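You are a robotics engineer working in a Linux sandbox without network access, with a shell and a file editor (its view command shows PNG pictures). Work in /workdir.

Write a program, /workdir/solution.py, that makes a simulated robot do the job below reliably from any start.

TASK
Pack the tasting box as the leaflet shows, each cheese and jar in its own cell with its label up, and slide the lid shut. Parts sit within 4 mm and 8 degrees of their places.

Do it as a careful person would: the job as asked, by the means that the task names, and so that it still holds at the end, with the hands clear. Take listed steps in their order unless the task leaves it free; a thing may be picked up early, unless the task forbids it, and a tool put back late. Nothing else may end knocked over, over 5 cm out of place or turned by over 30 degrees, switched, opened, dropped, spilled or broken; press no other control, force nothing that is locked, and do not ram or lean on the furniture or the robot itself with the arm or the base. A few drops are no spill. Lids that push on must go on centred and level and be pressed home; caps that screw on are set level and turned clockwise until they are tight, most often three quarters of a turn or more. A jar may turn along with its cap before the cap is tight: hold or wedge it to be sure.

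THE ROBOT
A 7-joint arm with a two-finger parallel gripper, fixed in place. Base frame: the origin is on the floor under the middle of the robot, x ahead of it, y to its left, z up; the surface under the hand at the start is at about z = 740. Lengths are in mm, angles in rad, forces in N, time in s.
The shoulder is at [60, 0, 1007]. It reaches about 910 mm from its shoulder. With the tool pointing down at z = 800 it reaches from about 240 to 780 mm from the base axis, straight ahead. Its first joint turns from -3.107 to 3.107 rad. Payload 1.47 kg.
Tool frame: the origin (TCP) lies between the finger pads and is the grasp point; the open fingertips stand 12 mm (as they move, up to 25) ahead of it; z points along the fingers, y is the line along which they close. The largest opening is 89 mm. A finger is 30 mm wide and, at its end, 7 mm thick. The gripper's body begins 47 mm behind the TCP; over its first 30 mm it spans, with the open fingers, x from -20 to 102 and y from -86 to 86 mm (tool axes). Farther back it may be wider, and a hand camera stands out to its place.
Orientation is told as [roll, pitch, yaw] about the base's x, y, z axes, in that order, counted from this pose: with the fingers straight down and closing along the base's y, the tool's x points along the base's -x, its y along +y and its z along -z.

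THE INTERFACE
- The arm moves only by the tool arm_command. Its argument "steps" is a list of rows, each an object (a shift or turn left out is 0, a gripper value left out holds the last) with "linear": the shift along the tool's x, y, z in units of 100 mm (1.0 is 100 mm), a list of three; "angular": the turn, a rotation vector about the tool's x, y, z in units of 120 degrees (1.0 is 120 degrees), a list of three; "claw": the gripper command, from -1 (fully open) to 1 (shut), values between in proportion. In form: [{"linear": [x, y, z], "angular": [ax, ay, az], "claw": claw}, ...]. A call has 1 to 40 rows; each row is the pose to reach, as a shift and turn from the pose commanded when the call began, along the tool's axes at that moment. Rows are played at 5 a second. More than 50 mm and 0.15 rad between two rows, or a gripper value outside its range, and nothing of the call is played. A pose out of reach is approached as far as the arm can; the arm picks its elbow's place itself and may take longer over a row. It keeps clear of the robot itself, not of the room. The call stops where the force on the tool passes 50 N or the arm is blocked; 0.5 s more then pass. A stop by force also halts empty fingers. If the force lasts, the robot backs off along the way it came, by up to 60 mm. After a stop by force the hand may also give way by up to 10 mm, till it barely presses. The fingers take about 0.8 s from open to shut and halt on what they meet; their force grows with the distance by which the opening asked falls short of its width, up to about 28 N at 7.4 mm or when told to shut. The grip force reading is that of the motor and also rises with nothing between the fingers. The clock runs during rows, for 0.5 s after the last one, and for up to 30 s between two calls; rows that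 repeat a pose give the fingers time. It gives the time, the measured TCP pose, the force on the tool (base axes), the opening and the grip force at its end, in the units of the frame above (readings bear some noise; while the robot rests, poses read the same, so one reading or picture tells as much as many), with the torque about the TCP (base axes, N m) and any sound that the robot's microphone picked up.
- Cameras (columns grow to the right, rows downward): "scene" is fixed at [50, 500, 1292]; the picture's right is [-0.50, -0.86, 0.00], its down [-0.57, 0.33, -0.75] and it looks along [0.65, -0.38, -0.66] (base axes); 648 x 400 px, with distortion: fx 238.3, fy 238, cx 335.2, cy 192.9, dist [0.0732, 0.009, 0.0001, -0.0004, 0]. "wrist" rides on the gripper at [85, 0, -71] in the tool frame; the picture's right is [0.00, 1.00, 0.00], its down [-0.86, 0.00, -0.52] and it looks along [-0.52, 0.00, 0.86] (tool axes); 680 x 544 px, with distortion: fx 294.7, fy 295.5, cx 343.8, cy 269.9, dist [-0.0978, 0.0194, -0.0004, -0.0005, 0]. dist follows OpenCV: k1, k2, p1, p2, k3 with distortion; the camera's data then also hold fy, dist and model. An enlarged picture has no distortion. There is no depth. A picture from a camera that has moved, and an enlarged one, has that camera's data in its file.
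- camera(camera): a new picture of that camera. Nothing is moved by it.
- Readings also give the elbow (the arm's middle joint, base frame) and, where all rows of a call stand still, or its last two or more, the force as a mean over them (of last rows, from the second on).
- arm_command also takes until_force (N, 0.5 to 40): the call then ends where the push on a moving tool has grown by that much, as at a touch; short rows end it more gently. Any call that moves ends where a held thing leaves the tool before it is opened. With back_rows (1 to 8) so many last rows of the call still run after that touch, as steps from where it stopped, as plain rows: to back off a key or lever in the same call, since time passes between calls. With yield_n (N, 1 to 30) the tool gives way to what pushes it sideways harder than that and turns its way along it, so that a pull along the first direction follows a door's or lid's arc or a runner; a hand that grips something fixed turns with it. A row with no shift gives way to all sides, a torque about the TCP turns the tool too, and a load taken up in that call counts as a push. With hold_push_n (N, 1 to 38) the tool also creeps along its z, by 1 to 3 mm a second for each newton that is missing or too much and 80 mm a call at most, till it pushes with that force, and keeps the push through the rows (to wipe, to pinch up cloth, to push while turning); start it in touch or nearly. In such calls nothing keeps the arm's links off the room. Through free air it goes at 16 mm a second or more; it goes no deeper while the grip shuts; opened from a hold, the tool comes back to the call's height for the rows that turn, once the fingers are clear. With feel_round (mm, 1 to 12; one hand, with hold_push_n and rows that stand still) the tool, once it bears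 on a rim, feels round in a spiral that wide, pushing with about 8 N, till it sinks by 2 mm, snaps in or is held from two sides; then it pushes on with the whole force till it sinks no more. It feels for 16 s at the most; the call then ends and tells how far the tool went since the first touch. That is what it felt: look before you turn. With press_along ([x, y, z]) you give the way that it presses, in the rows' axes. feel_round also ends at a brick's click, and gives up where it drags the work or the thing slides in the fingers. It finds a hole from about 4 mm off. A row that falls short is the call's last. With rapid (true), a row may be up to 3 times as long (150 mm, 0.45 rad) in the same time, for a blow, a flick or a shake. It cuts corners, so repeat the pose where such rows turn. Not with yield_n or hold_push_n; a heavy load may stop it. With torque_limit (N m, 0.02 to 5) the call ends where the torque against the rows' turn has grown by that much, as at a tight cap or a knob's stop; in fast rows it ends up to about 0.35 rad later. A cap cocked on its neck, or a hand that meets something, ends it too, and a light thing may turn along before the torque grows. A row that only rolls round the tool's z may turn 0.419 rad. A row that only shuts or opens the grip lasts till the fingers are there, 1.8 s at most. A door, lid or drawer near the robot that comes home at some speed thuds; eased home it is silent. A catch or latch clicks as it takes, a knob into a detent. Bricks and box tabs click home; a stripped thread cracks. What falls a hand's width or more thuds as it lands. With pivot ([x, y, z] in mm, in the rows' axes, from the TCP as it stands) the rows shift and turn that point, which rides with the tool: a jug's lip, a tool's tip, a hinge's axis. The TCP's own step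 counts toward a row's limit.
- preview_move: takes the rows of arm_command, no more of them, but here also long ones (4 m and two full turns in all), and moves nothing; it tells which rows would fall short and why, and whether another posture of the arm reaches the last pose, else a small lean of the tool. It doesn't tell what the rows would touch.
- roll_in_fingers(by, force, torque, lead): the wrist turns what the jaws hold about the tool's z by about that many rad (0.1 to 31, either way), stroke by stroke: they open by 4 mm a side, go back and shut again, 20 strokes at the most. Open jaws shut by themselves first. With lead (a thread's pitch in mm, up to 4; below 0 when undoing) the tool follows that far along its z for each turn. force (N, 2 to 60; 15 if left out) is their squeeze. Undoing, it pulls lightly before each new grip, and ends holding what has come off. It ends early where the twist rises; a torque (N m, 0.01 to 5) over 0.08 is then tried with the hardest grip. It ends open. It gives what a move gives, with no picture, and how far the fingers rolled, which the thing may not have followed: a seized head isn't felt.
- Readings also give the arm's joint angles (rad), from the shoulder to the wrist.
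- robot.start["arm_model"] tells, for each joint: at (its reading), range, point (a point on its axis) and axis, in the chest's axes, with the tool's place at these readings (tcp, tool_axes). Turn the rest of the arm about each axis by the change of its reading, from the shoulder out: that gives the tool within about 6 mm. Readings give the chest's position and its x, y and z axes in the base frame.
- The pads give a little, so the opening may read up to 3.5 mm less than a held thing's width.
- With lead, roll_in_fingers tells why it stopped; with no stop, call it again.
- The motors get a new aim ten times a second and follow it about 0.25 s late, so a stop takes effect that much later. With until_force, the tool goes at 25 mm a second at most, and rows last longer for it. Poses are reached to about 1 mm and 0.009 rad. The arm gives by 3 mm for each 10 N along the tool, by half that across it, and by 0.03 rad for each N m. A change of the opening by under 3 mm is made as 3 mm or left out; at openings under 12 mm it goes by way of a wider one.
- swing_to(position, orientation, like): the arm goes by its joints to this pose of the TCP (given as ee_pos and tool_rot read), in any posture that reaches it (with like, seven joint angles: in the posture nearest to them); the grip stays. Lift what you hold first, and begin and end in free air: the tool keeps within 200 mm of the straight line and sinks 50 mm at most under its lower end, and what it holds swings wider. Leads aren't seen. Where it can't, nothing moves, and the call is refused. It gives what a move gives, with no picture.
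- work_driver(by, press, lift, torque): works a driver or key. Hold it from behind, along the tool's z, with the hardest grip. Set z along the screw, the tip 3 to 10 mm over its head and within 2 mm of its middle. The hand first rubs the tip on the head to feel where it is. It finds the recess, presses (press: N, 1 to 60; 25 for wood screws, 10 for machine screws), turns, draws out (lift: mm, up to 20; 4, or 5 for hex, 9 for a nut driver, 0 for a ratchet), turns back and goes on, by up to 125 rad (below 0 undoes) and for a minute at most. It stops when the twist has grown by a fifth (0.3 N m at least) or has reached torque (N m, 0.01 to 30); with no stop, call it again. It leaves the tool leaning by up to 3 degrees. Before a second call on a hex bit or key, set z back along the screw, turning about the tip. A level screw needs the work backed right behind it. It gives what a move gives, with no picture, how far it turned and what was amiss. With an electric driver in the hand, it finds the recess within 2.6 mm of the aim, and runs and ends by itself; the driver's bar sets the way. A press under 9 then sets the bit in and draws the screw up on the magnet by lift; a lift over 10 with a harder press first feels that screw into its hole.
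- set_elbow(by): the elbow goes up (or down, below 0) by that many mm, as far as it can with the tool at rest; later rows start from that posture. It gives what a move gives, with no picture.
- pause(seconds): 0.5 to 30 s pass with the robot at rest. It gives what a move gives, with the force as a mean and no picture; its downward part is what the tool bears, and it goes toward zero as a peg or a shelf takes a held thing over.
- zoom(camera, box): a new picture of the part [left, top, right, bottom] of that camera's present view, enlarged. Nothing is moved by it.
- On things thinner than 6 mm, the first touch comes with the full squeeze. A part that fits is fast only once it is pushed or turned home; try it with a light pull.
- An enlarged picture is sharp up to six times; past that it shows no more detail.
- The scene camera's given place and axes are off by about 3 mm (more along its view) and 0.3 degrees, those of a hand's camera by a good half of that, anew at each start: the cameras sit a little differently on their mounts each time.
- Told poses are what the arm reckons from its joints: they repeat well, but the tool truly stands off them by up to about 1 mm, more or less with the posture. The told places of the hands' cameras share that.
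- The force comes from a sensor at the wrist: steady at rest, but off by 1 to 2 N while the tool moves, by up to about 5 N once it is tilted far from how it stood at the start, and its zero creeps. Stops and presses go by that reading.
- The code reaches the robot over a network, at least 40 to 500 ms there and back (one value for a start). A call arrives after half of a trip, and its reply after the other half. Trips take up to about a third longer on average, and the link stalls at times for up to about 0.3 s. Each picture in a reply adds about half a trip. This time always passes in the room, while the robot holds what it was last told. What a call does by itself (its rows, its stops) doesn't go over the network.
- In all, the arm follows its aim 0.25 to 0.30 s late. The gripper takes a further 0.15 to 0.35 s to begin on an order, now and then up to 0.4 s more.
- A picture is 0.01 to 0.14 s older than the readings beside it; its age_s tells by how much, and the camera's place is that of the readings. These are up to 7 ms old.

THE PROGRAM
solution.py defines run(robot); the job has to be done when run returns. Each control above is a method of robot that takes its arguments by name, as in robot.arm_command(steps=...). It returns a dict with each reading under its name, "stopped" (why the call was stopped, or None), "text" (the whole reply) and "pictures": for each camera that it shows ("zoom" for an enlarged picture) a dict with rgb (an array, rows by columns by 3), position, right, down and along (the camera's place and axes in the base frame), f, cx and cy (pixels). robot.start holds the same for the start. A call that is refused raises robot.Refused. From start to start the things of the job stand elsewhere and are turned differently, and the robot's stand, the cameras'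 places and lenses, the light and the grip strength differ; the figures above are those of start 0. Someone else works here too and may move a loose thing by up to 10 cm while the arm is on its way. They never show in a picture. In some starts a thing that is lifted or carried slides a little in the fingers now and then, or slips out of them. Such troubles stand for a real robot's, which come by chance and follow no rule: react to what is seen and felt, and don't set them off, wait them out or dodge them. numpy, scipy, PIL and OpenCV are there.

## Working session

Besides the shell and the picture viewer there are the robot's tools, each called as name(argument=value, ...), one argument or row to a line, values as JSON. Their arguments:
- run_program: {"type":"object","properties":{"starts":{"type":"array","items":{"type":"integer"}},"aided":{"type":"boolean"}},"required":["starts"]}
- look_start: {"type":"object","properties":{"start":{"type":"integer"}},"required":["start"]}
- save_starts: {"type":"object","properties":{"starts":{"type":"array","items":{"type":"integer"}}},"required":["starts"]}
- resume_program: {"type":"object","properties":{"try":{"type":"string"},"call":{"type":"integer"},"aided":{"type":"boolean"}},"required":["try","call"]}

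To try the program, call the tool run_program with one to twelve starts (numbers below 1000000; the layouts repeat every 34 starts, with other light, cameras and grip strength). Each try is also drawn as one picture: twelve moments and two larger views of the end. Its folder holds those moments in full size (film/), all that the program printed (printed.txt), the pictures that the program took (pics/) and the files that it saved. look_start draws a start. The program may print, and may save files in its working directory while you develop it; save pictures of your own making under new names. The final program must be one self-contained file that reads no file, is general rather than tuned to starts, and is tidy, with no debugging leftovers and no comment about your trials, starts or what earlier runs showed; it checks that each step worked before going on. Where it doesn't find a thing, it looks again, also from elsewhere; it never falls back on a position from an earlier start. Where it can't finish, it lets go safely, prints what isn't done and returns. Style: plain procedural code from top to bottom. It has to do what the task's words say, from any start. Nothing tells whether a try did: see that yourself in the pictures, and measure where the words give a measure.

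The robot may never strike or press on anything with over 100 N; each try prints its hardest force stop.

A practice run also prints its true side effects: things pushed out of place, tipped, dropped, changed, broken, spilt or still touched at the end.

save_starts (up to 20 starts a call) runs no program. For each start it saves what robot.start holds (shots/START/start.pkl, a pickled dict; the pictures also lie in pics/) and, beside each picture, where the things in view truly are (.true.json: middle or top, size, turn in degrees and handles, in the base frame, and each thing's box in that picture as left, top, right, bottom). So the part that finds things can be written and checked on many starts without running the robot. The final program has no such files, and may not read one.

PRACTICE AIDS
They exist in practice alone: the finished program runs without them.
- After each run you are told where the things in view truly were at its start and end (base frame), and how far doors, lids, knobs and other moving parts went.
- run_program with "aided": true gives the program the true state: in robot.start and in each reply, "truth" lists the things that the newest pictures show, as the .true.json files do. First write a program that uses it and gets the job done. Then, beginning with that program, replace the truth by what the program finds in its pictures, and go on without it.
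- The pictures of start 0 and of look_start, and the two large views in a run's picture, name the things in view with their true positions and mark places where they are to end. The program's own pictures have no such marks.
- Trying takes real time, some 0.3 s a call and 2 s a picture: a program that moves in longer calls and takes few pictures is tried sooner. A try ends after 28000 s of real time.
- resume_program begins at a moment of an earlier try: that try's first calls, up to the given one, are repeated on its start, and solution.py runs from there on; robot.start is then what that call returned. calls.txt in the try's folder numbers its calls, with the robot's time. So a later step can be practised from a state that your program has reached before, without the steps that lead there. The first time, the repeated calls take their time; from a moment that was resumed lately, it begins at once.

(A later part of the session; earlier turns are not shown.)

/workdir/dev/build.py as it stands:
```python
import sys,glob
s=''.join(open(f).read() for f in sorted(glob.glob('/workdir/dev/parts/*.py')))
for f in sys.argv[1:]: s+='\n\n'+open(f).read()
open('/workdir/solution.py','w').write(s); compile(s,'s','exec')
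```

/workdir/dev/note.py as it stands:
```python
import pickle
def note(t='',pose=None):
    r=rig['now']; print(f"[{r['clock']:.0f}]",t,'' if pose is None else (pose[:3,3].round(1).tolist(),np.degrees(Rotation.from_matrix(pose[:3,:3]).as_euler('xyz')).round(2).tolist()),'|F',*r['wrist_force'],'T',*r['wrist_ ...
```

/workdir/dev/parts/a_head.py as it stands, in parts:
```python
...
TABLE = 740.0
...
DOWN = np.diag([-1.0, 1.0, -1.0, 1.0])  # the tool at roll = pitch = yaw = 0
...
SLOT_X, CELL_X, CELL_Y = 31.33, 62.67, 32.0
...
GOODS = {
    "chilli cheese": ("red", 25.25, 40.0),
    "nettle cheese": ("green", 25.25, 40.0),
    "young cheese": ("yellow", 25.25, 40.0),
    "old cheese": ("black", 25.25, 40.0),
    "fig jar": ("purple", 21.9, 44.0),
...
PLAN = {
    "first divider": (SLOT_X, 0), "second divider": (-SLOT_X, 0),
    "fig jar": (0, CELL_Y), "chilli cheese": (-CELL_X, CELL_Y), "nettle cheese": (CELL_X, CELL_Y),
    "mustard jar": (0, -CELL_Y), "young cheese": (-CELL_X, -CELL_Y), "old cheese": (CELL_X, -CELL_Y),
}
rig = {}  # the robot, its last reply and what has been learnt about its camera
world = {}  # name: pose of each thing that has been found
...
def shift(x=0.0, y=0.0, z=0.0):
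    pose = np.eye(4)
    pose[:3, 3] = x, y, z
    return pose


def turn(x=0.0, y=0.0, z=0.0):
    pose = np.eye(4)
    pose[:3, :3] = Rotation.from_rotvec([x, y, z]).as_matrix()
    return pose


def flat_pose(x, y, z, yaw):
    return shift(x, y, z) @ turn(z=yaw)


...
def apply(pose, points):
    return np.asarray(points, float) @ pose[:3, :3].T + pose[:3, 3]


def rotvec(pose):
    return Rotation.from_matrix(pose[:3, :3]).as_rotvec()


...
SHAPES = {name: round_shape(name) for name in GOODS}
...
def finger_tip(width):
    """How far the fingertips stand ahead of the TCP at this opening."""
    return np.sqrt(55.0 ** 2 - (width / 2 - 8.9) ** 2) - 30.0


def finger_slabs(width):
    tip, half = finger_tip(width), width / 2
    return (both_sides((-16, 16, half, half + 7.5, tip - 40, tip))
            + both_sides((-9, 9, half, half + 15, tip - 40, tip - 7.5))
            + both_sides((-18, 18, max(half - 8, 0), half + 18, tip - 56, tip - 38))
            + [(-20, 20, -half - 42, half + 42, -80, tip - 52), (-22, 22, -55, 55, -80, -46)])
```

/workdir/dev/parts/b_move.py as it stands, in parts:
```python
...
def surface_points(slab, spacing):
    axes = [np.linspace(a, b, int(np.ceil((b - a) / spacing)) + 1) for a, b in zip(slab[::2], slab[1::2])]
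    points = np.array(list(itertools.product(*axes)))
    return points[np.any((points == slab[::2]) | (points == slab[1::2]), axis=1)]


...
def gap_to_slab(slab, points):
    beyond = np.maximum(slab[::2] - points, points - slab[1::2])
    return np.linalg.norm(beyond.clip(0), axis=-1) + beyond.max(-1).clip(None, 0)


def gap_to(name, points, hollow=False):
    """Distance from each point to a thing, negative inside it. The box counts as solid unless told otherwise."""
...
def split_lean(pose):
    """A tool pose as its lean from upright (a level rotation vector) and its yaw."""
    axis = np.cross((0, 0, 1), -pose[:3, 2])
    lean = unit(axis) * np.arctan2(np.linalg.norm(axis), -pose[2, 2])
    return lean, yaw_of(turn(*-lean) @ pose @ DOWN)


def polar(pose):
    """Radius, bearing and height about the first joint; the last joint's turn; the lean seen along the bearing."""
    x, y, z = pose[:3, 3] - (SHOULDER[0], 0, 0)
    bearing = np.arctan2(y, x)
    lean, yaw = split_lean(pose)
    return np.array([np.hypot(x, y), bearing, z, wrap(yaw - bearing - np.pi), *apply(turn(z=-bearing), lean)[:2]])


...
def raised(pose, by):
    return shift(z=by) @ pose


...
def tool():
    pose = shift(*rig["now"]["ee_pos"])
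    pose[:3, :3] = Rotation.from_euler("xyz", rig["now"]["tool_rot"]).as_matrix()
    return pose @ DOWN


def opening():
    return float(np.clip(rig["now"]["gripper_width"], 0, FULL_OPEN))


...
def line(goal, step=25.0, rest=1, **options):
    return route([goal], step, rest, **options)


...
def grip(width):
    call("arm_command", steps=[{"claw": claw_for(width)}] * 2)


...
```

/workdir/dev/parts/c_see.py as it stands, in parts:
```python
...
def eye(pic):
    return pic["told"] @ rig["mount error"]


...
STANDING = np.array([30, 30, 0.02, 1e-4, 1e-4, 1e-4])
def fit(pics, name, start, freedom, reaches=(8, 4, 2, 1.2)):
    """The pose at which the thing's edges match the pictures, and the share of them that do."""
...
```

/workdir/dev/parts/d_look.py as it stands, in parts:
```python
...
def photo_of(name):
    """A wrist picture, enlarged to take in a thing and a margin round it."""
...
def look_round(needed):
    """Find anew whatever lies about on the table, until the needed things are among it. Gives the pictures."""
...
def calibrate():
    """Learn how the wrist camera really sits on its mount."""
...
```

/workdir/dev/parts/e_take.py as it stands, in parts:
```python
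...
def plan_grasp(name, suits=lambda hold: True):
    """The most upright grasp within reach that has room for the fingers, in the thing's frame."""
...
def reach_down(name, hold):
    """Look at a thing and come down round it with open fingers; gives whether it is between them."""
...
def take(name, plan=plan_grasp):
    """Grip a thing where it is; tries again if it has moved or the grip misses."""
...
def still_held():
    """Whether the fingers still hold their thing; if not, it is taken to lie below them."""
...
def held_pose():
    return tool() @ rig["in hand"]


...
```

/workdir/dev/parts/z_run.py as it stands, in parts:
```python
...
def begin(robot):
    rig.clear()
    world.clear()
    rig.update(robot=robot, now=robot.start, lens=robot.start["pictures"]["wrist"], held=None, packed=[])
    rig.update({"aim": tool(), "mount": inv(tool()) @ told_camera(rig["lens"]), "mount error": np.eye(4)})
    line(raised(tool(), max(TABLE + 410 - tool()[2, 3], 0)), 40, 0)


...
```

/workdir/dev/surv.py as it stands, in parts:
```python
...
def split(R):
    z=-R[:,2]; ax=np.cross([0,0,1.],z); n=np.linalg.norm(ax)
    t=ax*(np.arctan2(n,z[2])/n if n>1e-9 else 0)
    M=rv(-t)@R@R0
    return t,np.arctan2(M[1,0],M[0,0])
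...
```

```bash
cd /workdir && sed 's/|F.*//' runs/014_start7/printed.txt | cut -c1-170 | head -90; ls runs/014_start7
```

```text
[60] calibrated [-1.3, -0.9, 1.5] rms 0.20 n 4  
[60] take first divider [614.08, 0.65, 786.56, -0.6, 0.0, 0.0]  
[66] spot first divider q 1.00 moved 3.3 ([524.7, 375.9, 746.0], [0.0, -0.0, 92.68]) 
[86] in hand first divider q 0.55 shift [-0.   0.3 -0. ] turn [0.  0.  0.1]  
[101] in hand first divider q 0.50 shift [-1.  -0.1 -0. ] turn [-0.   0.   0.1]  
[104] stop stopped in row 12: the force on the tool changed by as much as was asked; the commanded pose now lies on the row's line, as far along as the tool got  
[104] divider down ([-0.2, 0.5, 13.6], [-0.23, -0.17, 179.74]) 
[114] pressed ([0.1, -0.5, -0.1], [-0.12, 0.0, 0.0]) 
[117] sits first divider q 0.81 ([0.2, -0.1, 0.0], [-0.0, 0.0, 179.12]) 
[117] take second divider [581.32, 0.57, 786.56, -0.52, 0.0, 0.0]  
[122] spot second divider q 1.00 moved 3.8 ([527.1, 315.9, 746.0], [0.0, -0.0, 92.67]) 
[131] between second divider q 1.00 ([-0.0, -2.4, 0.0], [-0.0, -0.0, 0.03]) 
[156] in hand second divider q 0.50 shift [-0.3 -0.3  0. ] turn [-0.  -0.   0.3]  
[160] divider down ([-0.8, -0.1, -0.1], [-0.11, 0.08, 179.74]) 
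[165] sits second divider q 0.80 ([-0.3, -0.2, 0.0], [0.0, -0.0, -179.11]) 
[165] take fig jar [442.85, 0.33, 796.44, -0.11, 0.0, -0.0]  
[189] in hand fig jar q 0.88 shift [0.7 0.5 2.7] turn [ 0. -0.  0.]  
[198] in hand fig jar q 0.57 shift [-8.  -0.1  6.2] turn [ 0.  0. -0.]  
[198] goods down ([-0.0, -8.0, -5.5], [0.13, -0.02, 77.81]) 
[200] in hand fig jar q 0.41 shift [-3.9  0.1  3.1] turn [-0.  0. -0.]  
[200] goods down ([0.2, -4.3, -3.0], [0.11, 0.08, 77.81]) 
[202] in hand fig jar q 0.40 shift [-14.   -0.2  10.8] turn [-0.   0.1 -0. ]  
[202] spot box q 0.96 moved 2.7 ([639.1, 88.6, 740.1], [0.01, 0.01, -107.66]) 
[202] goods down ([0.4, -16.9, -10.5], [0.11, 0.03, 77.86]) 
[208] in hand fig jar q 0.41 shift [ 14.7   0.3 -11.1] turn [0. 0. 0.]  
[218] in hand fig jar q 0.38 shift [-14.6   0.2  11. ] turn [ 0.   0.1 -0. ]  
[218] spot box q 0.96 moved 2.9 ([642.2, 87.4, 740.1], [0.01, 0.0, -107.37]) 
[218] goods down ([0.1, -3.2, -0.1], [0.14, -0.09, 77.56]) 
[220] in hand fig jar q 0.47 shift [-4.6 -0.1  3.3] turn [-0.  0. -0.]  
[220] spot box q 0.98 moved 3.1 ([645.2, 86.6, 740.1], [0.01, 0.0, -107.3]) 
[220] goods down ([0.1, -6.9, -3.0], [0.13, -0.13, 77.49]) 
[222] in hand fig jar q 0.43 shift [-5.5 -0.2  4.2] turn [ 0.  0. -0.]  
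[222] spot box q 0.99 moved 6.8 ([651.8, 84.8, 740.1], [0.01, 0.0, -107.7]) 
[227] in hand fig jar q 0.94 shift [ 21.4   0.1 -16.4] turn [-0. -0.  0.]  
[237] in hand fig jar q 0.53 shift [-7.  -0.   5.3] turn [-0.  0.  0.]  
[237] goods down ([-0.7, -6.7, -4.8], [0.26, 0.29, 77.35]) 
[239] in hand fig jar q 0.47 shift [-4.2  0.   3.2] turn [-0.  0. -0.]  
[239] goods down ([-0.4, -5.1, -3.3], [0.34, 0.4, 77.36]) 
[241] in hand fig jar q 0.41 shift [-7.2  0.   5.5] turn [-0.  0. -0.]  
[241] spot box q 0.98 moved 2.6 ([654.3, 84.6, 740.1], [0.02, 0.0, -107.94]) 
[241] goods down ([-0.5, -9.9, -5.2], [0.35, 0.36, 77.62]) 
[247] in hand fig jar q 0.94 shift [ 18.3  -0.  -13.9] turn [ 0. -0. -0.]  
[254] in hand fig jar q 0.50 shift [-6.8 -0.1  5. ] turn [-0.  0. -0.]  
[254] goods down ([-0.5, -6.8, -4.8], [0.09, -0.09, 77.61]) 
[256] in hand fig jar q 0.47 shift [-3.   0.2  2.4] turn [ 0.  0. -0.]  
[256] goods down ([0.1, -2.6, -2.6], [0.09, -0.09, 77.62]) 
[258] in hand fig jar q 0.50 shift [-2.9 -0.1  2.3] turn [-0.  0. -0.]  
[258] goods down ([-0.1, -3.8, -1.7], [0.09, -0.12, 77.7]) 
[264] in hand fig jar q 0.94 shift [12.8  0.1 -9.7] turn [-0. -0.  0.]  
[273] in hand fig jar q 0.55 shift [-7.8  0.   5.8] turn [ 0.  0. -0.]  
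[273] goods down ([-0.6, -8.0, -5.7], [0.09, -0.11, 77.7]) 
[276] in hand fig jar q 0.51 shift [-4.8 -0.2  3.8] turn [-0.  0. -0.]  
[276] goods down ([0.8, -4.9, -2.9], [0.08, -0.14, 77.71]) 
[278] in hand fig jar q 0.41 shift [-8.4  0.2  6.5] turn [ 0.  0. -0.]  
[278] spot box q 0.98 moved 3.6 ([658.7, 83.1, 740.2], [0.02, 0.0, -107.75]) 
[278] goods down ([-0.0, -12.2, -6.8], [0.12, -0.3, 77.43]) 
[283] in hand fig jar q 0.94 shift [ 21.   -0.1 -16.1] turn [-0. -0.  0.]  
[292] in hand fig jar q 0.55 shift [-7.3 -0.   5.3] turn [ 0.  0. -0.]  
[292] goods down ([-0.0, -7.4, -4.8], [0.1, -0.17, 77.46]) 
[294] in hand fig jar q 0.49 shift [-0.3  0.   0.4] turn [-0.  0. -0.]  
[294] goods down ([0.0, 0.0, -0.1], [0.1, -0.18, 77.45]) 
[298] sits fig jar q 0.69 ([-1.5, 6.0, -0.0], [0.0, -0.0, 77.62]) 
[298] take fig jar [639.83, 0.11, 801.59, -0.42, 0.0, 0.0]  
[311] between fig jar q 0.42 ([0.0, -0.0, 0.0], [0.0, -0.0, 0.0]) 
[325] in hand fig jar q 0.50 shift [-10.9   0.2   8. ] turn [ 0.  0. -0.]  
[325] goods down ([-0.3, -11.4, -8.2], [0.13, -0.04, 77.58]) 
[327] in hand fig jar q 0.47 shift [-7.3  0.   5.6] turn [ 0.  0. -0.]  
[327] spot box q 0.99 moved 2.8 ([661.7, 82.0, 740.1], [0.02, 0.0, -107.74]) 
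[327] goods down ([0.0, -10.2, -5.4], [0.15, -0.02, 77.56]) 
[329] in hand fig jar q 0.49 shift [-1.7 -0.2  1.1] turn [-0.  0. -0.]  
[329] spot box q 0.99 moved 10.3 ([671.5, 79.1, 740.1], [0.02, 0.0, -107.28]) 
[334] in hand fig jar q 0.84 shift [ 20.3  -0.  -12.1] turn [-0. -0.  0.]  
[341] in hand fig jar q 0.51 shift [-7.6 -0.2  5.8] turn [-0.  0. -0.]  
[341] goods down ([-0.9, -7.0, -5.7], [0.15, -0.09, 77.62]) 
[343] in hand fig jar q 0.44 shift [-6.3 -0.1  4.9] turn [-0.  0. -0.]  
[343] goods down ([-0.5, -6.7, -5.5], [0.14, -0.11, 77.63]) 
[345] in hand fig jar q 0.39 shift [-11.6   0.4   9. ] turn [ 0.   0.1 -0. ]  
[345] spot box q 0.98 moved 5.5 ([676.7, 77.2, 740.2], [0.03, 0.0, -107.01]) 
[350] in hand fig jar q 0.91 shift [ 13.9   0.2 -10.5] turn [ 0. -0. -0.]  
[359] in hand fig jar q 0.41 shift [-10.2  -0.    7.6] turn [-0.  0. -0.]  
[359] goods down ([-1.0, -10.7, -7.9], [0.12, -0.12, 77.82]) 
[361] in hand fig jar q 0.43 shift [-7.2  0.   5.7] turn [-0.  0. -0.]  
[361] spot box q 0.99 moved 2.6 ([679.5, 76.0, 740.2], [0.03, 0.0, -107.04]) 
[361] goods down ([-0.0, -9.0, -4.8], [0.11, -0.1, 77.78]) 
[363] in hand fig jar q 0.44 shift [-0.7  0.4  0.6] turn [ 0.  0. -0.]  
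[363] spot box q 0.97 moved 8.7 ([687.8, 73.4, 740.2], [0.03, 0.0, -106.8]) 
[369] in hand fig jar q 0.97 shift [ 18.1  -0.4 -13.9] turn [ 0. -0.  0.]  
[377] in hand fig jar q 0.53 shift [-7.6 -0.1  5.6] turn [-0.  0. -0.]  
[377] goods down ([-0.3, -7.5, -5.4], [0.12, -0.2, 77.68]) 
[379] in hand fig jar q 0.42 shift [ 0.5  0.1 -0.2] turn [-0.  0. -0.]  
calls.txt
film
film.png
pics
printed.txt
solution.py
```

View /workdir/runs/014_start29/film.png

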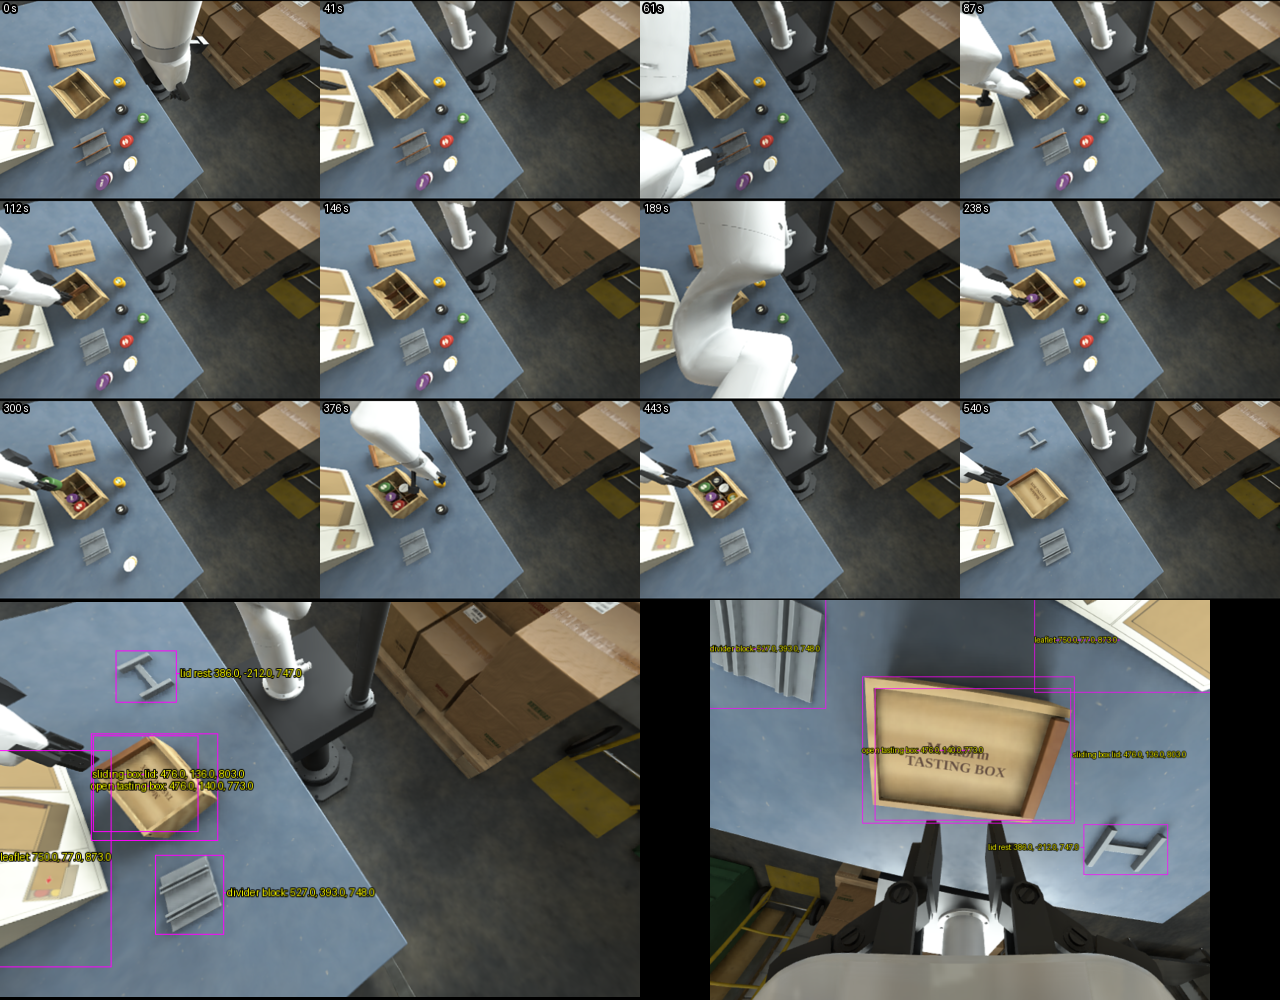

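```bash
cd /workdir && grep -n "camera\|zoom" runs/014_start29/calls.txt | awk '{print}' | sed -n '28,62p' | cut -c1-90; ls runs/014_start29/pics | head -5; cat dev/mont.py; cat dev/off.py; cat dev/t_lid.py | head -30
```

```text
108:108 235.2 s camera
111:111 240.8 s zoom
117:117 248.3 s camera
121:121 260.4 s camera
127:127 267.7 s camera
129:129 269.4 s camera
131:131 271.0 s camera
134:134 275.3 s camera
137:137 280.5 s zoom
143:143 288.6 s camera
147:147 299.8 s camera
153:153 307.5 s camera
155:155 310.1 s camera
157:157 311.9 s camera
160:160 316.1 s camera
166:166 323.0 s camera
169:169 327.2 s camera
172:172 335.6 s zoom
178:178 343.8 s camera
182:182 355.8 s camera
188:188 364.6 s camera
191:191 368.9 s camera
194:194 374.0 s zoom
200:200 382.1 s camera
204:204 392.2 s camera
210:210 399.6 s camera
213:213 404.0 s camera
216:216 409.8 s zoom
221:221 416.9 s camera
225:225 426.8 s camera
230:230 433.4 s camera
232:232 435.0 s camera
234:234 436.6 s camera
237:237 440.9 s camera
239:239 443.2 s zoom
000_scene.json
000_scene.png
000_wrist.json
000_wrist.png
004_wrist.json
import sys
from PIL import Image, ImageDraw
out,cols,sc=sys.argv[1],int(sys.argv[2]),float(sys.argv[3]); fs=sys.argv[4:]
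ims=[Image.open(f).convert('RGB') for f in fs]
w=int(max(i.width for i in ims)*sc);h=int(max(i.height for i in ims)*sc)
W=Image.new('RGB',(w*cols,h*((len(ims)+cols-1)//cols)))
for k,i in enumerate(ims):
    i=i.resize((int(i.width*sc),int(i.height*sc)),Image.LANCZOS)
    ImageDraw.Draw(i).text((3,3),'/'.join(fs[k].split('/')[-3:])[-40:],fill=(255,255,0))
    W.paste(i,(w*(k%cols),h*(k//cols)))
W.save(out)
import pickle,sys,time,glob
exec(''.join(open(f).read() for f in sorted(glob.glob('/workdir/dev/parts/*.py'))))
from PIL import Image
def init(start):
    rig.clear(); world.clear()
    T=shift(*start['ee_pos']); T[:3,:3]=Rotation.from_euler('xyz',start['tool_rot']).as_matrix(); T=T@DOWN
    rig['mount']=inv(T)@told_camera(start['pictures']['wrist']); rig['mount error']=np.eye(4); rig.update(held=None,packed=[])
def draw(pic,items,sc=1):
    im=cv2.resize(pic['rgb'].clip(0,255).astype('u1'),None,fx=sc,fy=sc); im[cv2.resize(pic['seen'],None,fx=sc,fy=sc)==0]//=2
    for name,pose in items:
        pts,_,_=edge_samples(SHAPES[name],apply(inv(pose),eye(pic)[:3,3]))
        for u,v in project(pic,apply(pose,pts)): cv2.circle(im,(int((u+.5)*sc),int((v+.5)*sc)),1,(255,0,255),-1)
    return im
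TN={'box':'open tasting box','lid':'sliding box lid','leaflet':'leaflet','first divider':'cross divider','second divider':'cross divider'}
def truth_err(truth,name,pose):
    c=[t for t in truth if t['name']==TN.get(name) or (name in GOODS and name.split()[0] in t['name'])]
    if not c or pose is None: return None
    if name=='leaflet':
        P=pose@inv(SHEET); t=c[0]; return apply(inv(P),t['centre']).round(0), round(np.degrees(wrap(yaw_of(P)-np.radians(t['yaw']))),1)
    h=SHAPES[name]['hull']; m=apply(pose,[0,0,h[5]/2]); t=min(c,key=lambda t:np.linalg.norm(m-t['centre']))
    dy=np.degrees(wrap(yaw_of(pose)-np.radians(t['yaw'])))
    if name in DIVIDERS: dy=(dy+90)%180-90
    if name in GOODS: dy=0
    return (m-t['centre']).round(1),round(float(dy),1),round(float(np.degrees(tilt_of(pose))-t['tilt']),1)
exec(open('/workdir/dev/off.py').read())
import json
st=pickle.load(open('runs/009_start29/state.pkl','rb')); rig.update(st['rig']); world.update(st['world'])
def load(run,n,w):
    f=glob.glob(f'runs/{run}/pics/{n:03d}_*.json')[0]; d=json.load(open(f)); d['rgb']=np.array(Image.open(f[:-5]+'.png').convert('RGB')); return prepare(d,w)
if __name__=='__main__':
    pics=[load('009_start29',n,88.8) for n in (354,357)]
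    pose,q=fit(pics,'lid',world['lid'],LOOSE); print(q,pose[:3,3])
    ims=[draw(p,[('lid',pose)],2) for p in pics]
    p=load('009_start29',369,16); ims.append(draw(p,[('lid',p['tool']@(inv(pics[0]['tool'])@pics[0]['tool'])@rig['in hand'])],2))
    Image.fromarray(ims[1][200:900,100:500]).save('dev/a.png'); Image.fromarray(ims[2][:,:]).save('dev/b.png')
    Image.fromarray(np.hstack([ims[0][:,:700],ims[1][:,100:500],ims[2][:,:800]])).save('dev/m.png')
```

```bash
cd /workdir && python3 - <<'E'
from PIL import Image, ImageDraw
ns=[121,127,131,134,147,153,155,166,169,225,234,237]
W=Image.new('RGB',(4*400,3*360))
for k,n in enumerate(ns):
    im=Image.open(f'runs/014_start29/pics/{n:03d}_wrist.png').convert('RGB').crop((215,110,465,335)).resize((400,360),Image.LANCZOS)
    ImageDraw.Draw(im).text((3,3),str(n),fill=(255,255,0))
    W.paste(im,(400*(k%4),360*(k//4)))
W.save('dev/m.png')
E
```

```text
Traceback (most recent call last):
  File "<stdin>", line 5, in <module>
FileNotFoundError: [Errno 2] No such file or directory: 'runs/014_start29/pics/121_wrist.png'
```

View /workdir/dev/m.png

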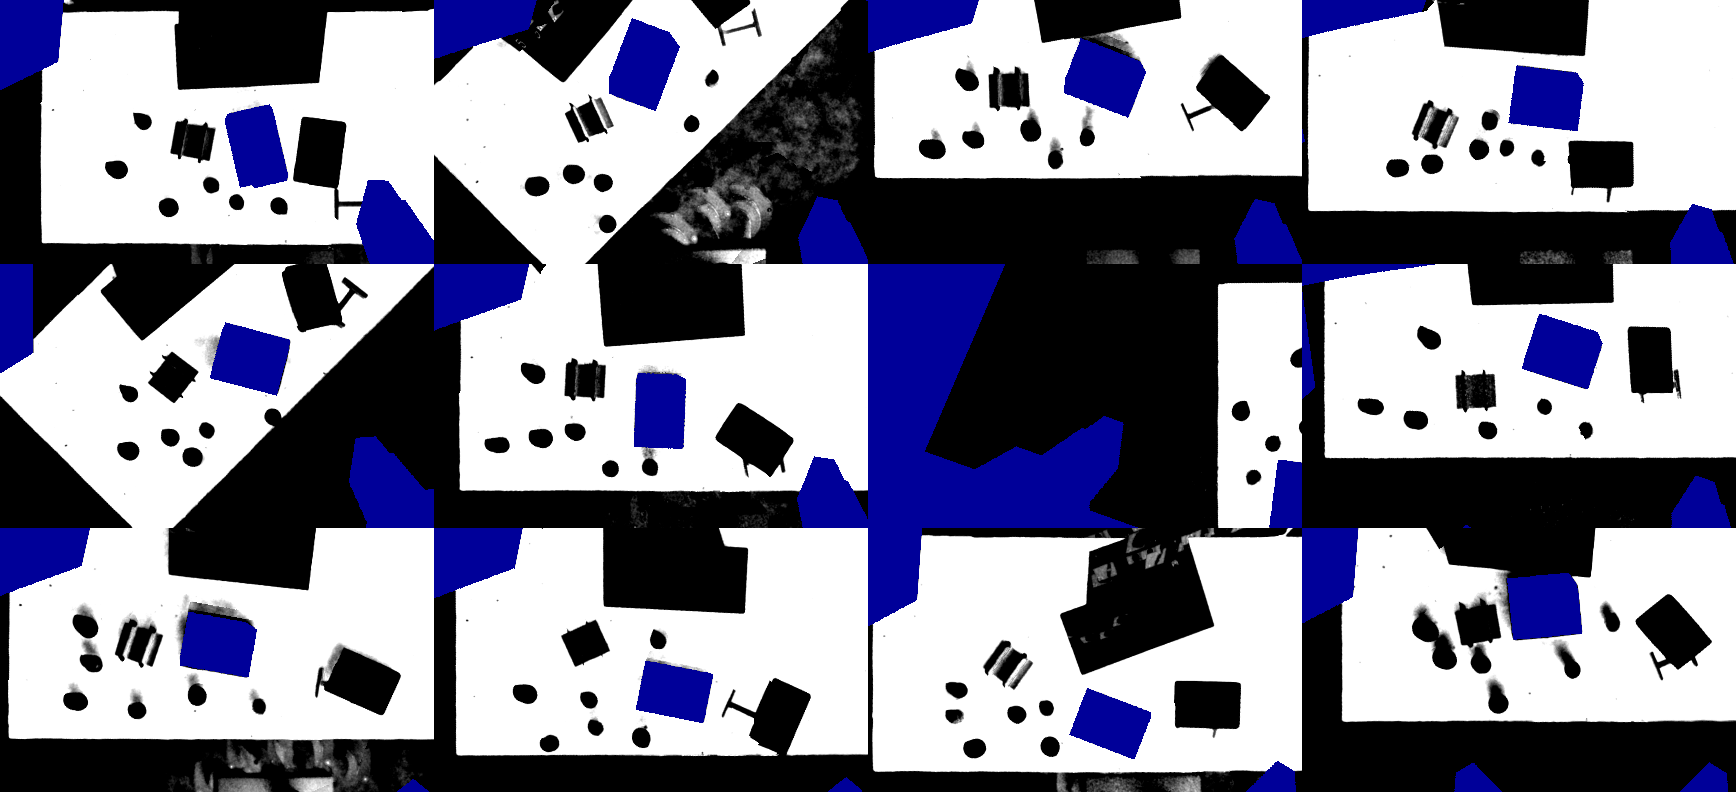

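```bash
cd /workdir && ls runs/014_start29/pics | grep png | tr '\n' ' '; echo; sed -n '118,136p' runs/014_start29/calls.txt | cut -c1-100
```

```text
000_scene.png 000_wrist.png 004_wrist.png 006_wrist.png 009_zoom.png 013_zoom.png 016_zoom.png 018_zoom.png 021_zoom.png 025_zoom.png 030_wrist.png 036_wrist.png 044_wrist.png 049_wrist.png 053_zoom.png 061_wrist.png 066_wrist.png 077_wrist.png 082_wrist.png 085_wrist.png 087_wrist.png 090_wrist.png 092_wrist.png 096_zoom.png 101_wrist.png 113_zoom.png 118_wrist.png 123_wrist.png 130_wrist.png 133_wrist.png 137_zoom.png 143_wrist.png 148_wrist.png 155_wrist.png 157_wrist.png 159_wrist.png 162_wrist.png 166_zoom.png 172_wrist.png 177_wrist.png 183_wrist.png 185_wrist.png 187_wrist.png 191_wrist.png 197_wrist.png 200_wrist.png 204_zoom.png 210_wrist.png 215_wrist.png 221_wrist.png 224_wrist.png 227_zoom.png 234_wrist.png 238_wrist.png 245_wrist.png 248_wrist.png 251_zoom.png 256_wrist.png 261_wrist.png 266_wrist.png 268_wrist.png 270_wrist.png 273_wrist.png 276_zoom.png 279_zoom.png 281_zoom.png 287_wrist.png 292_wrist.png 297_zoom.png 301_zoom.png 303_zoom.png 310_wrist.png 330_zoom.png 331_wrist.png 
118 250.8 s arm_command
119 252.7 s arm_command
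120 260.1 s arm_command
121 260.4 s camera
122 261.8 s arm_command
123 262.9 s arm_command
124 264.0 s arm_command
125 265.2 s arm_command
126 267.5 s arm_command
127 267.7 s camera
128 269.1 s arm_command
129 269.4 s camera
130 270.8 s arm_command
131 271.0 s camera
132 272.8 s arm_command
133 275.1 s arm_command
134 275.3 s camera
135 277.5 s arm_command
136 280.3 s arm_command
```

```bash
cd /workdir && cat > dev/pics.py <<'E'
import glob,sys
def pics(run):
    """[(call, time, file)]"""
    fs=sorted(f for f in glob.glob(f'/workdir/runs/{run}/pics/*.png') if '/000_' not in f)
    fs.sort(key=lambda f:int(f.split('/')[-1].split('_')[0]))
    cs=[l.split() for l in open(f'/workdir/runs/{run}/calls.txt') if l.split()[-1] in('camera','zoom')]
    cs=cs[len(cs)-len(fs):]
    return [(int(c[0]),float(c[1]),f) for c,f in zip(cs,fs)]
def at(run,t): return min(pics(run),key=lambda p:abs(p[1]-t))[2]
if __name__=='__main__':
    # pics.py RUN l,t,r,b cols width t1 t2 ...
    from PIL import Image, ImageDraw
    run=sys.argv[1]; box=eval(sys.argv[2]); cols=int(sys.argv[3]); w=int(sys.argv[4]); ts=[float(t) for t in sys.argv[5:]]
    h=int(w*(box[3]-box[1])/(box[2]-box[0]))
    W=Image.new('RGB',(cols*w,h*((len(ts)+cols-1)//cols)))
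    for k,t in enumerate(ts):
        f=at(run,t); im=Image.open(f).convert('RGB')
        if 'zoom' not in f: im=im.crop(box)
        im=im.resize((w,h),Image.LANCZOS); ImageDraw.Draw(im).text((3,3),f'{t:.0f} '+f.split('/')[-1],fill=(255,255,0)); W.paste(im,(w*(k%cols),h*(k//cols)))
    W.save('/workdir/dev/m.png')
E
python3 dev/pics.py 014_start29 215,110,465,335 4 380 260 268 271 275 300 307 310 323 327 427 436.6 441
```

```text
(no output)
```

View /workdir/dev/m.png

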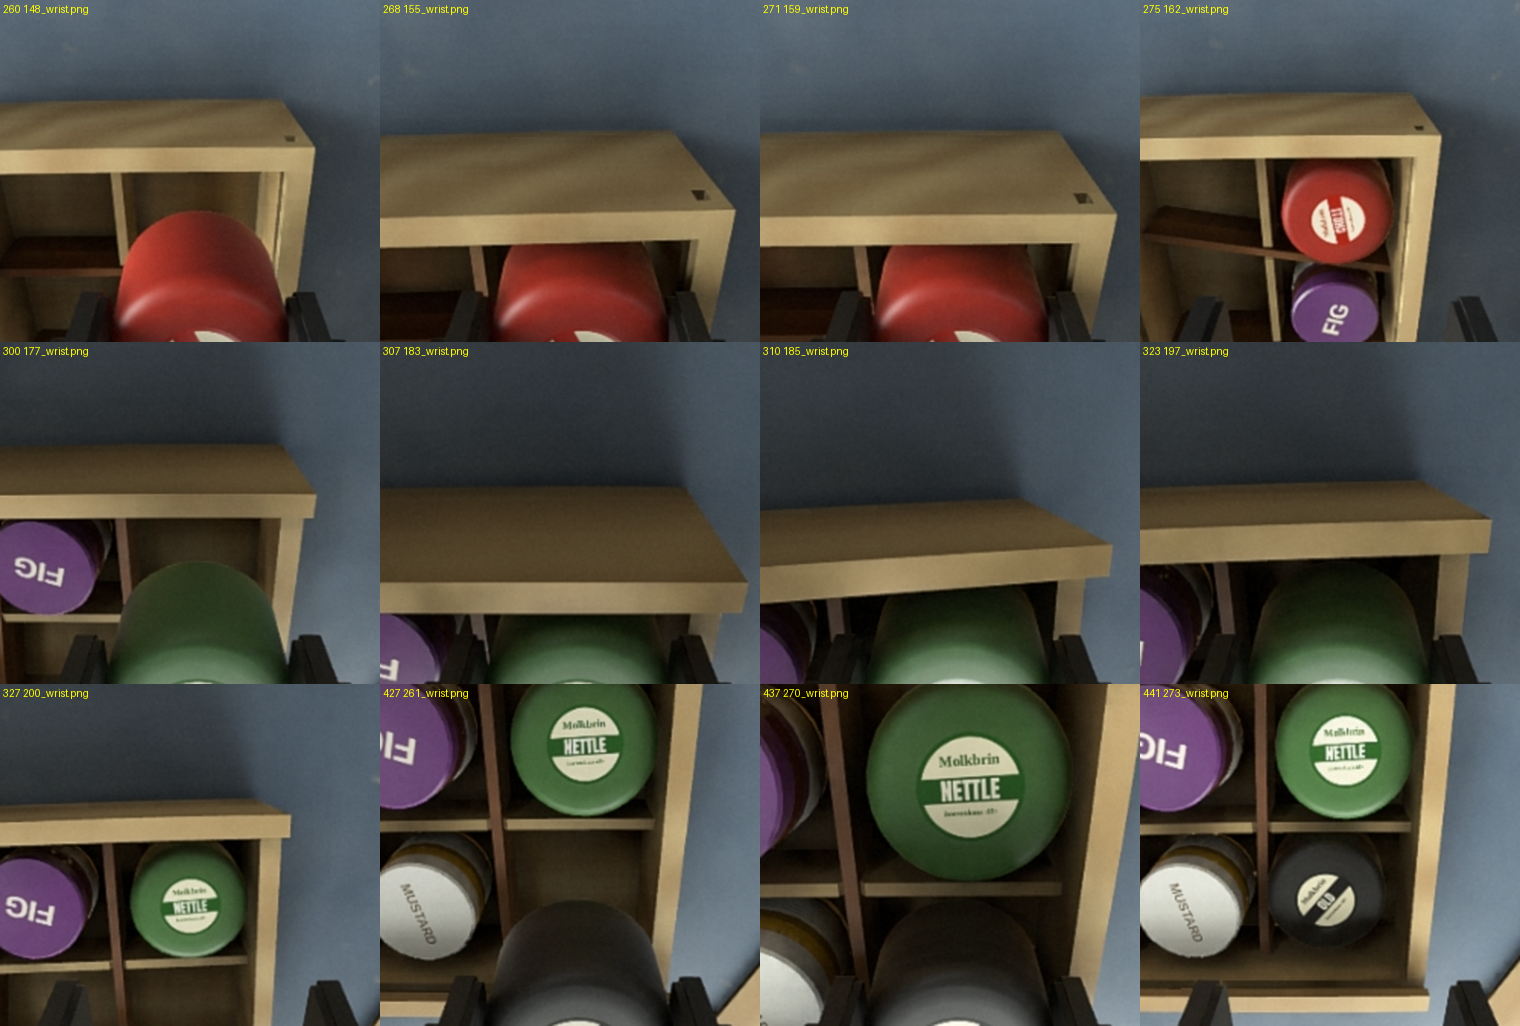

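```bash
cd /workdir
cat > dev/x7.py <<'E'
_gf=grip_facts
LEVEL=[26.0]
def grip_facts(name):
    w,l=_gf(name)
    return (w,LEVEL[0]) if 'cheese' in name else (w,l)
def run(robot):
    begin(robot)
    look_round(["box","leaflet"])
    calibrate()
    names=sorted([n for n in GOODS if 'cheese' in n],key=lambda n:abs(polar(world[n]@DOWN)[0]-480))
    name=names[0]
    global note
    note=lambda *a:0
    for rep in range(3):
      for level in (26.0,31.0):
        for h in (24,36):
          for m in 'ABC':
            LEVEL[0]=level
            try:
                take(name)
                p0=world[name].copy(); T=rig['aim'].copy(); centred=(tool()@rig['in hand'])
                hh=h-(level-26)
                line(raised(T,hh),8,2)
                if not still_held(): print('lost'); continue
                w=opening(); P=held_pose()
                if m=='A': grip(57.5)
                if m=='B': grip(88)
                if m=='C':
                    grip(46.5); grip(49.6); grip(52.7)
                rig['held']=None
                line(raised(T,100),20,2,width=70)
                world[name]=flat_pose(P[0,3],P[1,3],TABLE,0)
                pose,q=fit([photo_of(name)],name,world[name],STANDING)
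                d=apply(turn(*-rotvec(T)),pose[:3,3]-world[name][:3,3])
                world[name]=pose
                print(m,level,hh,'d',d[:2].round(1),'q %.2f'%q,'w',w)
            except RuntimeError as e:
                print(e); return
E
python3 dev/build.py dev/note.py dev/x7.py
```

```text
(no output)
```

run_program(
  starts=[3,9],
)

```text
start 3: the program ran to its end; ended at 311 s after 190 calls; force stops 0; side effects: none; picture: runs/015_start3/film.png
truly, at the start (base frame, mm): open tasting box middle [602.0, 134.0, 773.0], turned -97.0 degrees; cross divider middle [543.0, 492.0, 761.0], turned -112.0 degrees; cross divider middle [520.0, 437.0, 761.0], turned -112.0 degrees; baby chilli cheese middle [417.0, 468.0, 760.0], turned 97.0 degrees; mini fig jam jar middle [464.0, 251.0, 762.0], turned -144.0 degrees; baby nettle cheese middle [405.0, 567.0, 760.0], turned 86.0 degrees; baby young cheese middle [459.0, 333.0, 760.0], turned 138.0 degrees; mini mustard jar middle [542.0, 302.0, 762.0], turned 109.0 degrees; baby old cheese middle [435.0, 159.0, 760.0], turned -62.0 degrees; sliding box lid middle [421.0, -29.0, 761.0], turned 90.0 degrees; lid rest middle [360.0, -5.0, 747.0], turned -100.0 degrees
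truly, at the end (base frame, mm): open tasting box middle [602.0, 134.0, 773.0], turned -97.0 degrees; cross divider middle [543.0, 492.0, 761.0], turned -112.0 degrees; cross divider middle [520.0, 437.0, 761.0], turned -112.0 degrees; baby chilli cheese middle [417.0, 468.0, 760.0], turned 97.0 degrees; mini fig jam jar middle [464.0, 251.0, 762.0], turned -144.0 degrees; baby nettle cheese middle [405.0, 567.0, 760.0], turned 86.0 degrees; baby young cheese middle [454.0, 339.0, 760.0], turned 150.0 degrees; mini mustard jar middle [542.0, 302.0, 762.0], turned 109.0 degrees; baby old cheese middle [435.0, 159.0, 760.0], turned -62.0 degrees; sliding box lid middle [421.0, -29.0, 761.0], turned 90.0 degrees; divider block middle [531.0, 464.0, 748.0], turned -112.0 degrees; lid rest middle [360.0, -5.0, 747.0], turned -100.0 degrees; leaflet middle [850.0, 224.0, 873.0], turned -94.0 degrees
[21] found leaflet 0.38 ([755.0, 230.4, 740.0], [-27.0, 0.0, -93.08]) |F -0.1 0.3 0.4 T -0.02 0.0 0.0 w 88.8 0.0  
[47] spot box q 0.93 moved 2.5 ([603.7, 134.5, 740.0], [0.0, 0.0, -97.14]) |F 0.5 -0.2 -0.1 T 0.02 0.09 0.0 w 88.8 0.0  
[51] spot box q 0.97 moved 3.4 ([601.8, 137.3, 740.0], [0.0, 0.0, -97.1]) |F 0.5 0.0 0.2 T 0.0 0.08 0.0 w 88.8 0.0  
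[56] spot box q 1.00 moved 2.9 ([599.7, 135.3, 740.0], [0.0, 0.0, -97.11]) |F 0.6 0.1 0.1 T -0.02 0.09 0.0 w 88.8 0.0  
[60] spot box q 0.95 moved 2.9 ([601.6, 133.0, 740.0], [-0.0, 0.0, -97.09]) |F 0.6 0.3 -0.1 T -0.04 0.08 0.0 w 88.8 0.1  
[60] calibrated [1.4, -0.7, -0.6] rms 0.21 n 4  |F 0.6 0.3 -0.1 T -0.04 0.08 0.0 w 88.8 0.1  
A 26.0 24.0 d [1.1 2. ] q 0.88 w 49.2
B 26.0 24.0 d [-0.4 -0.9] q 0.83 w 50.0
C 26.0 24.0 d [0.6 0.1] q 0.88 w 49.2
A 26.0 36.0 d [-0.7 -1.9] q 0.83 w 48.8
B 26.0 36.0 d [ 0.4 -0.3] q 0.83 w 48.4
C 26.0 36.0 d [-1.3  0.1] q 0.88 w 48.0
the young cheese can't be gripped

start 9: the program ran to its end; ended at 369 s after 253 calls; force stops 0; side effects: none; picture: runs/015_start9/film.png
truly, at the start (base frame, mm): open tasting box middle [419.0, 147.0, 773.0], turned 79.0 degrees; cross divider middle [549.0, 438.0, 761.0], turned -65.0 degrees; cross divider middle [574.0, 383.0, 761.0], turned -65.0 degrees; baby chilli cheese middle [283.0, 248.0, 760.0], turned -15.0 degrees; mini fig jam jar middle [267.0, 510.0, 762.0], turned -102.0 degrees; baby nettle cheese middle [569.0, 196.0, 760.0], turned -139.0 degrees; baby young cheese middle [411.0, 582.0, 760.0], turned -148.0 degrees; mini mustard jar middle [394.0, 399.0, 762.0], turned 29.0 degrees; baby old cheese middle [313.0, 378.0, 760.0], turned 18.0 degrees; sliding box lid middle [345.0, -163.0, 759.0], turned 156.0 degrees
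truly, at the end (base frame, mm): open tasting box middle [419.0, 147.0, 773.0], turned 79.0 degrees; cross divider middle [549.0, 438.0, 761.0], turned -65.0 degrees; cross divider middle [574.0, 383.0, 761.0], turned -65.0 degrees; baby chilli cheese middle [283.0, 248.0, 760.0], turned -15.0 degrees; mini fig jam jar middle [267.0, 510.0, 762.0], turned -102.0 degrees; baby nettle cheese middle [569.0, 196.0, 760.0], turned -139.0 degrees; baby young cheese middle [411.0, 582.0, 760.0], turned -148.0 degrees; mini mustard jar middle [394.0, 399.0, 762.0], turned 29.0 degrees; baby old cheese middle [292.0, 376.0, 760.0], turned -4.0 degrees; sliding box lid middle [345.0, -163.0, 759.0], turned 156.0 degrees; divider block middle [562.0, 410.0, 748.0], turned -65.0 degrees
[37] spot box q 0.51 moved 2.8 ([418.6, 145.4, 740.1], [0.0, -0.0, 78.73]) |F 0.0 0.2 0.1 T -0.02 0.0 0.0 w 88.9 0.1  
[49] spot box q 0.64 moved 4.0 ([418.7, 149.4, 740.1], [0.0, -0.0, 78.78]) |F 0.1 0.1 0.2 T -0.01 0.02 0.0 w 88.9 0.1  
[53] spot box q 0.58 moved 1.8 ([417.0, 149.7, 740.1], [0.01, -0.0, 78.76]) |F -0.2 -0.2 0.0 T 0.02 -0.03 0.0 w 88.9 0.1  
[53] calibrated [-0.3, -0.8, 4.1] rms 0.16 n 4  |F -0.2 -0.2 0.0 T 0.02 -0.03 0.0 w 88.9 0.1  
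A 26.0 24.0 d [-1.6  5.4] q 0.83 w 50.2
B 26.0 24.0 d [0.9 3.1] q 0.85 w 50.2
C 26.0 24.0 d [-2.2 -7.4] q 0.85 w 49.8
A 26.0 36.0 d [ 2.7 -3.9] q 0.85 w 50.2
B 26.0 36.0 d [-7.9 -3.5] q 0.85 w 50.2
C 26.0 36.0 d [1.6 5.1] q 0.85 w 50.2
A 31.0 19.0 d [-0.1 -0.6] q 0.85 w 47.5
B 31.0 19.0 d [ 0.1 -0.5] q 0.85 w 47.9
C 31.0 19.0 d [-3.3 -5.9] q 0.83 w 47.5
A 31.0 31.0 d [ 0.  -0.4] q 0.85 w 47.5
B 31.0 31.0 d [ 0.  -2.6] q 0.83 w 47.1
the old cheese can't be gripped
```

```bash
cd /workdir && cat > dev/t6.py <<'E'
exec(open('/workdir/dev/off.py').read())
world['box']=np.eye(4)
SHAPES['box']['slabs']=SHAPES['box']['slabs']+[(s*SLOT_X-2,s*SLOT_X+2,-61,61,5,35) for s in(1,-1)]
def pts(w): return np.vstack([surface_points(s,1.5) for s in finger_slabs(w)[:6]])
P={w:pts(w) for w in (50.5,54.5)}
def cheese_gap(c,p):
    r=np.hypot(p[:,0]-c[0],p[:,1]-c[1]); return gap_to_slab(np.array([-99,20.25,0,40]),np.stack([r,p[:,2]],1)).min()-5
for sx in (-1,1):
  for o in (8,10,12,13):
    best=[]
    for phi in range(35,56,2):
        # tool x along the diagonal towards the corner
        yaw=np.arctan2(np.cos(np.radians(phi)),sx*np.sin(np.radians(phi)))
        T=shift(sx*CELL_X,CELL_Y,37+0)@turn(z=yaw)@shift(-o)@DOWN@shift(z=-finger_tip(50.5))
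        g=[min(gap_to('box',apply(raised(T,h),P[w])[apply(raised(T,h),P[w])[:,2]>41],True).min() for h in (0,10,20)) for w in P]
        n=cheese_gap((sx*CELL_X,-CELL_Y),apply(T,P[54.5]))
        best.append((round(g[1],1),round(g[0],1),phi,round(n,1)))
    print(sx,o,max(best))
E
python3 dev/t6.py; python3 dev/pics.py 014_start7 0,0,680,544 3 560 635 638 653
```

```text
-1 8 (np.float64(-1.3), np.float64(0.2), 45, np.float64(-1.5))
-1 10 (np.float64(0.2), np.float64(1.6), 45, np.float64(-3.3))
-1 12 (np.float64(1.6), np.float64(3.0), 45, np.float64(-5.0))
-1 13 (np.float64(2.3), np.float64(3.7), 45, np.float64(-5.9))
1 8 (np.float64(-1.3), np.float64(0.2), 45, np.float64(-1.5))
1 10 (np.float64(0.2), np.float64(1.6), 45, np.float64(-3.3))
1 12 (np.float64(1.6), np.float64(3.0), 45, np.float64(-5.0))
1 13 (np.float64(2.3), np.float64(3.7), 45, np.float64(-5.9))
```

View /workdir/dev/m.png

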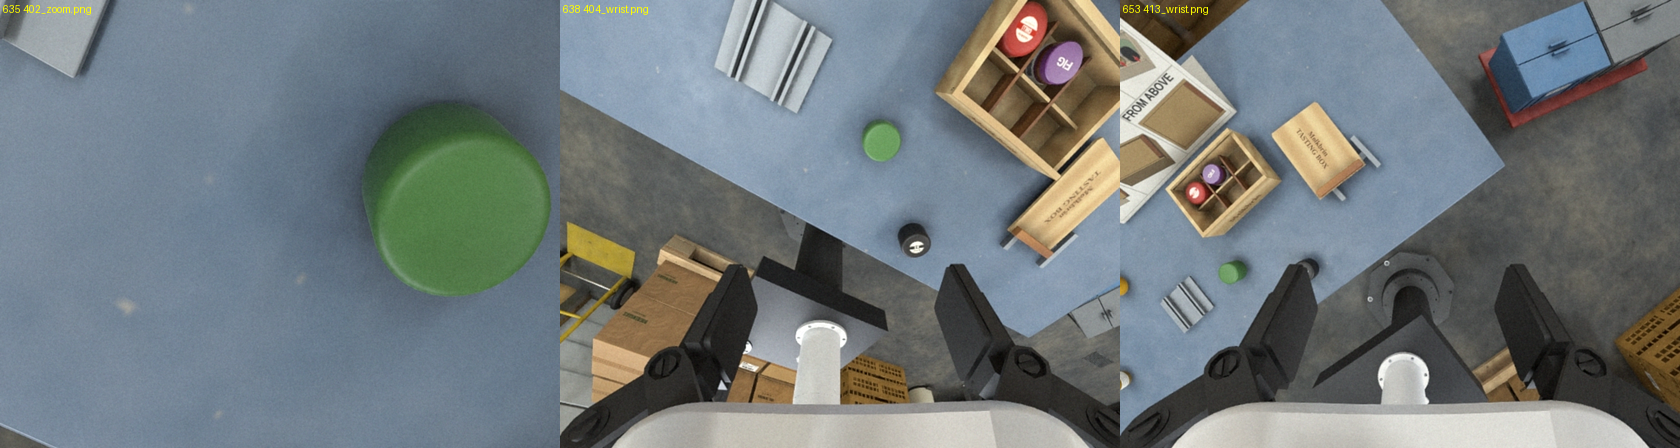

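```bash
cd /workdir
cat > dev/x7.py <<'E'
def run(robot):
    global note
    note=lambda *a:0
    begin(robot)
    look_round(["box","leaflet"])
    calibrate()
    names=sorted([n for n in GOODS if 'cheese' in n],key=lambda n:abs(polar(world[n]@DOWN)[0]-480))
    name=names[0]
    base=plan_grasp(name); yaw=split_lean(world[name]@base)[1]
    k=0
    for rep in range(2):
      for level in (28.0,31.0):
        for o in (12,-12):
          for cmd in (42.5,46.5):
            out=[]
            for h in (0.5,level*-1+41.5):
                world[name]=shift(*world[name][:3,3])
                hold=turn(z=yaw)@shift(o,0,level)@DOWN@shift(z=-finger_tip(50.5))
                for _ in range(4):
                    if reach_down(name,hold): break
                grip(cmd); w=opening(); T=rig['aim']=tool(); P=world[name].copy()
                line(raised(T,40),10,2); w2=opening()
                line(raised(T,h),5,2)
                P=shift(*(tool()-T)[:2,3])@P
                grip(54.5)
                line(raised(T,12+h),5,0)
                line(raised(T,100),20,2,width=70)
                pose,q=fit([photo_of(name)],name,P,STANDING)
                d=apply(turn(*-rotvec(T)),pose[:3,3]-P[:3,3])
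                world[name]=pose
                out.append(f'h {h} d {d[:2].round(1)} w {w} {w2} f {rig["now"]["finger_force"]}')
            print(level,o,cmd,*out,sep=' | ')
E
python3 dev/build.py dev/note.py dev/x7.py
```

```text
(no output)
```

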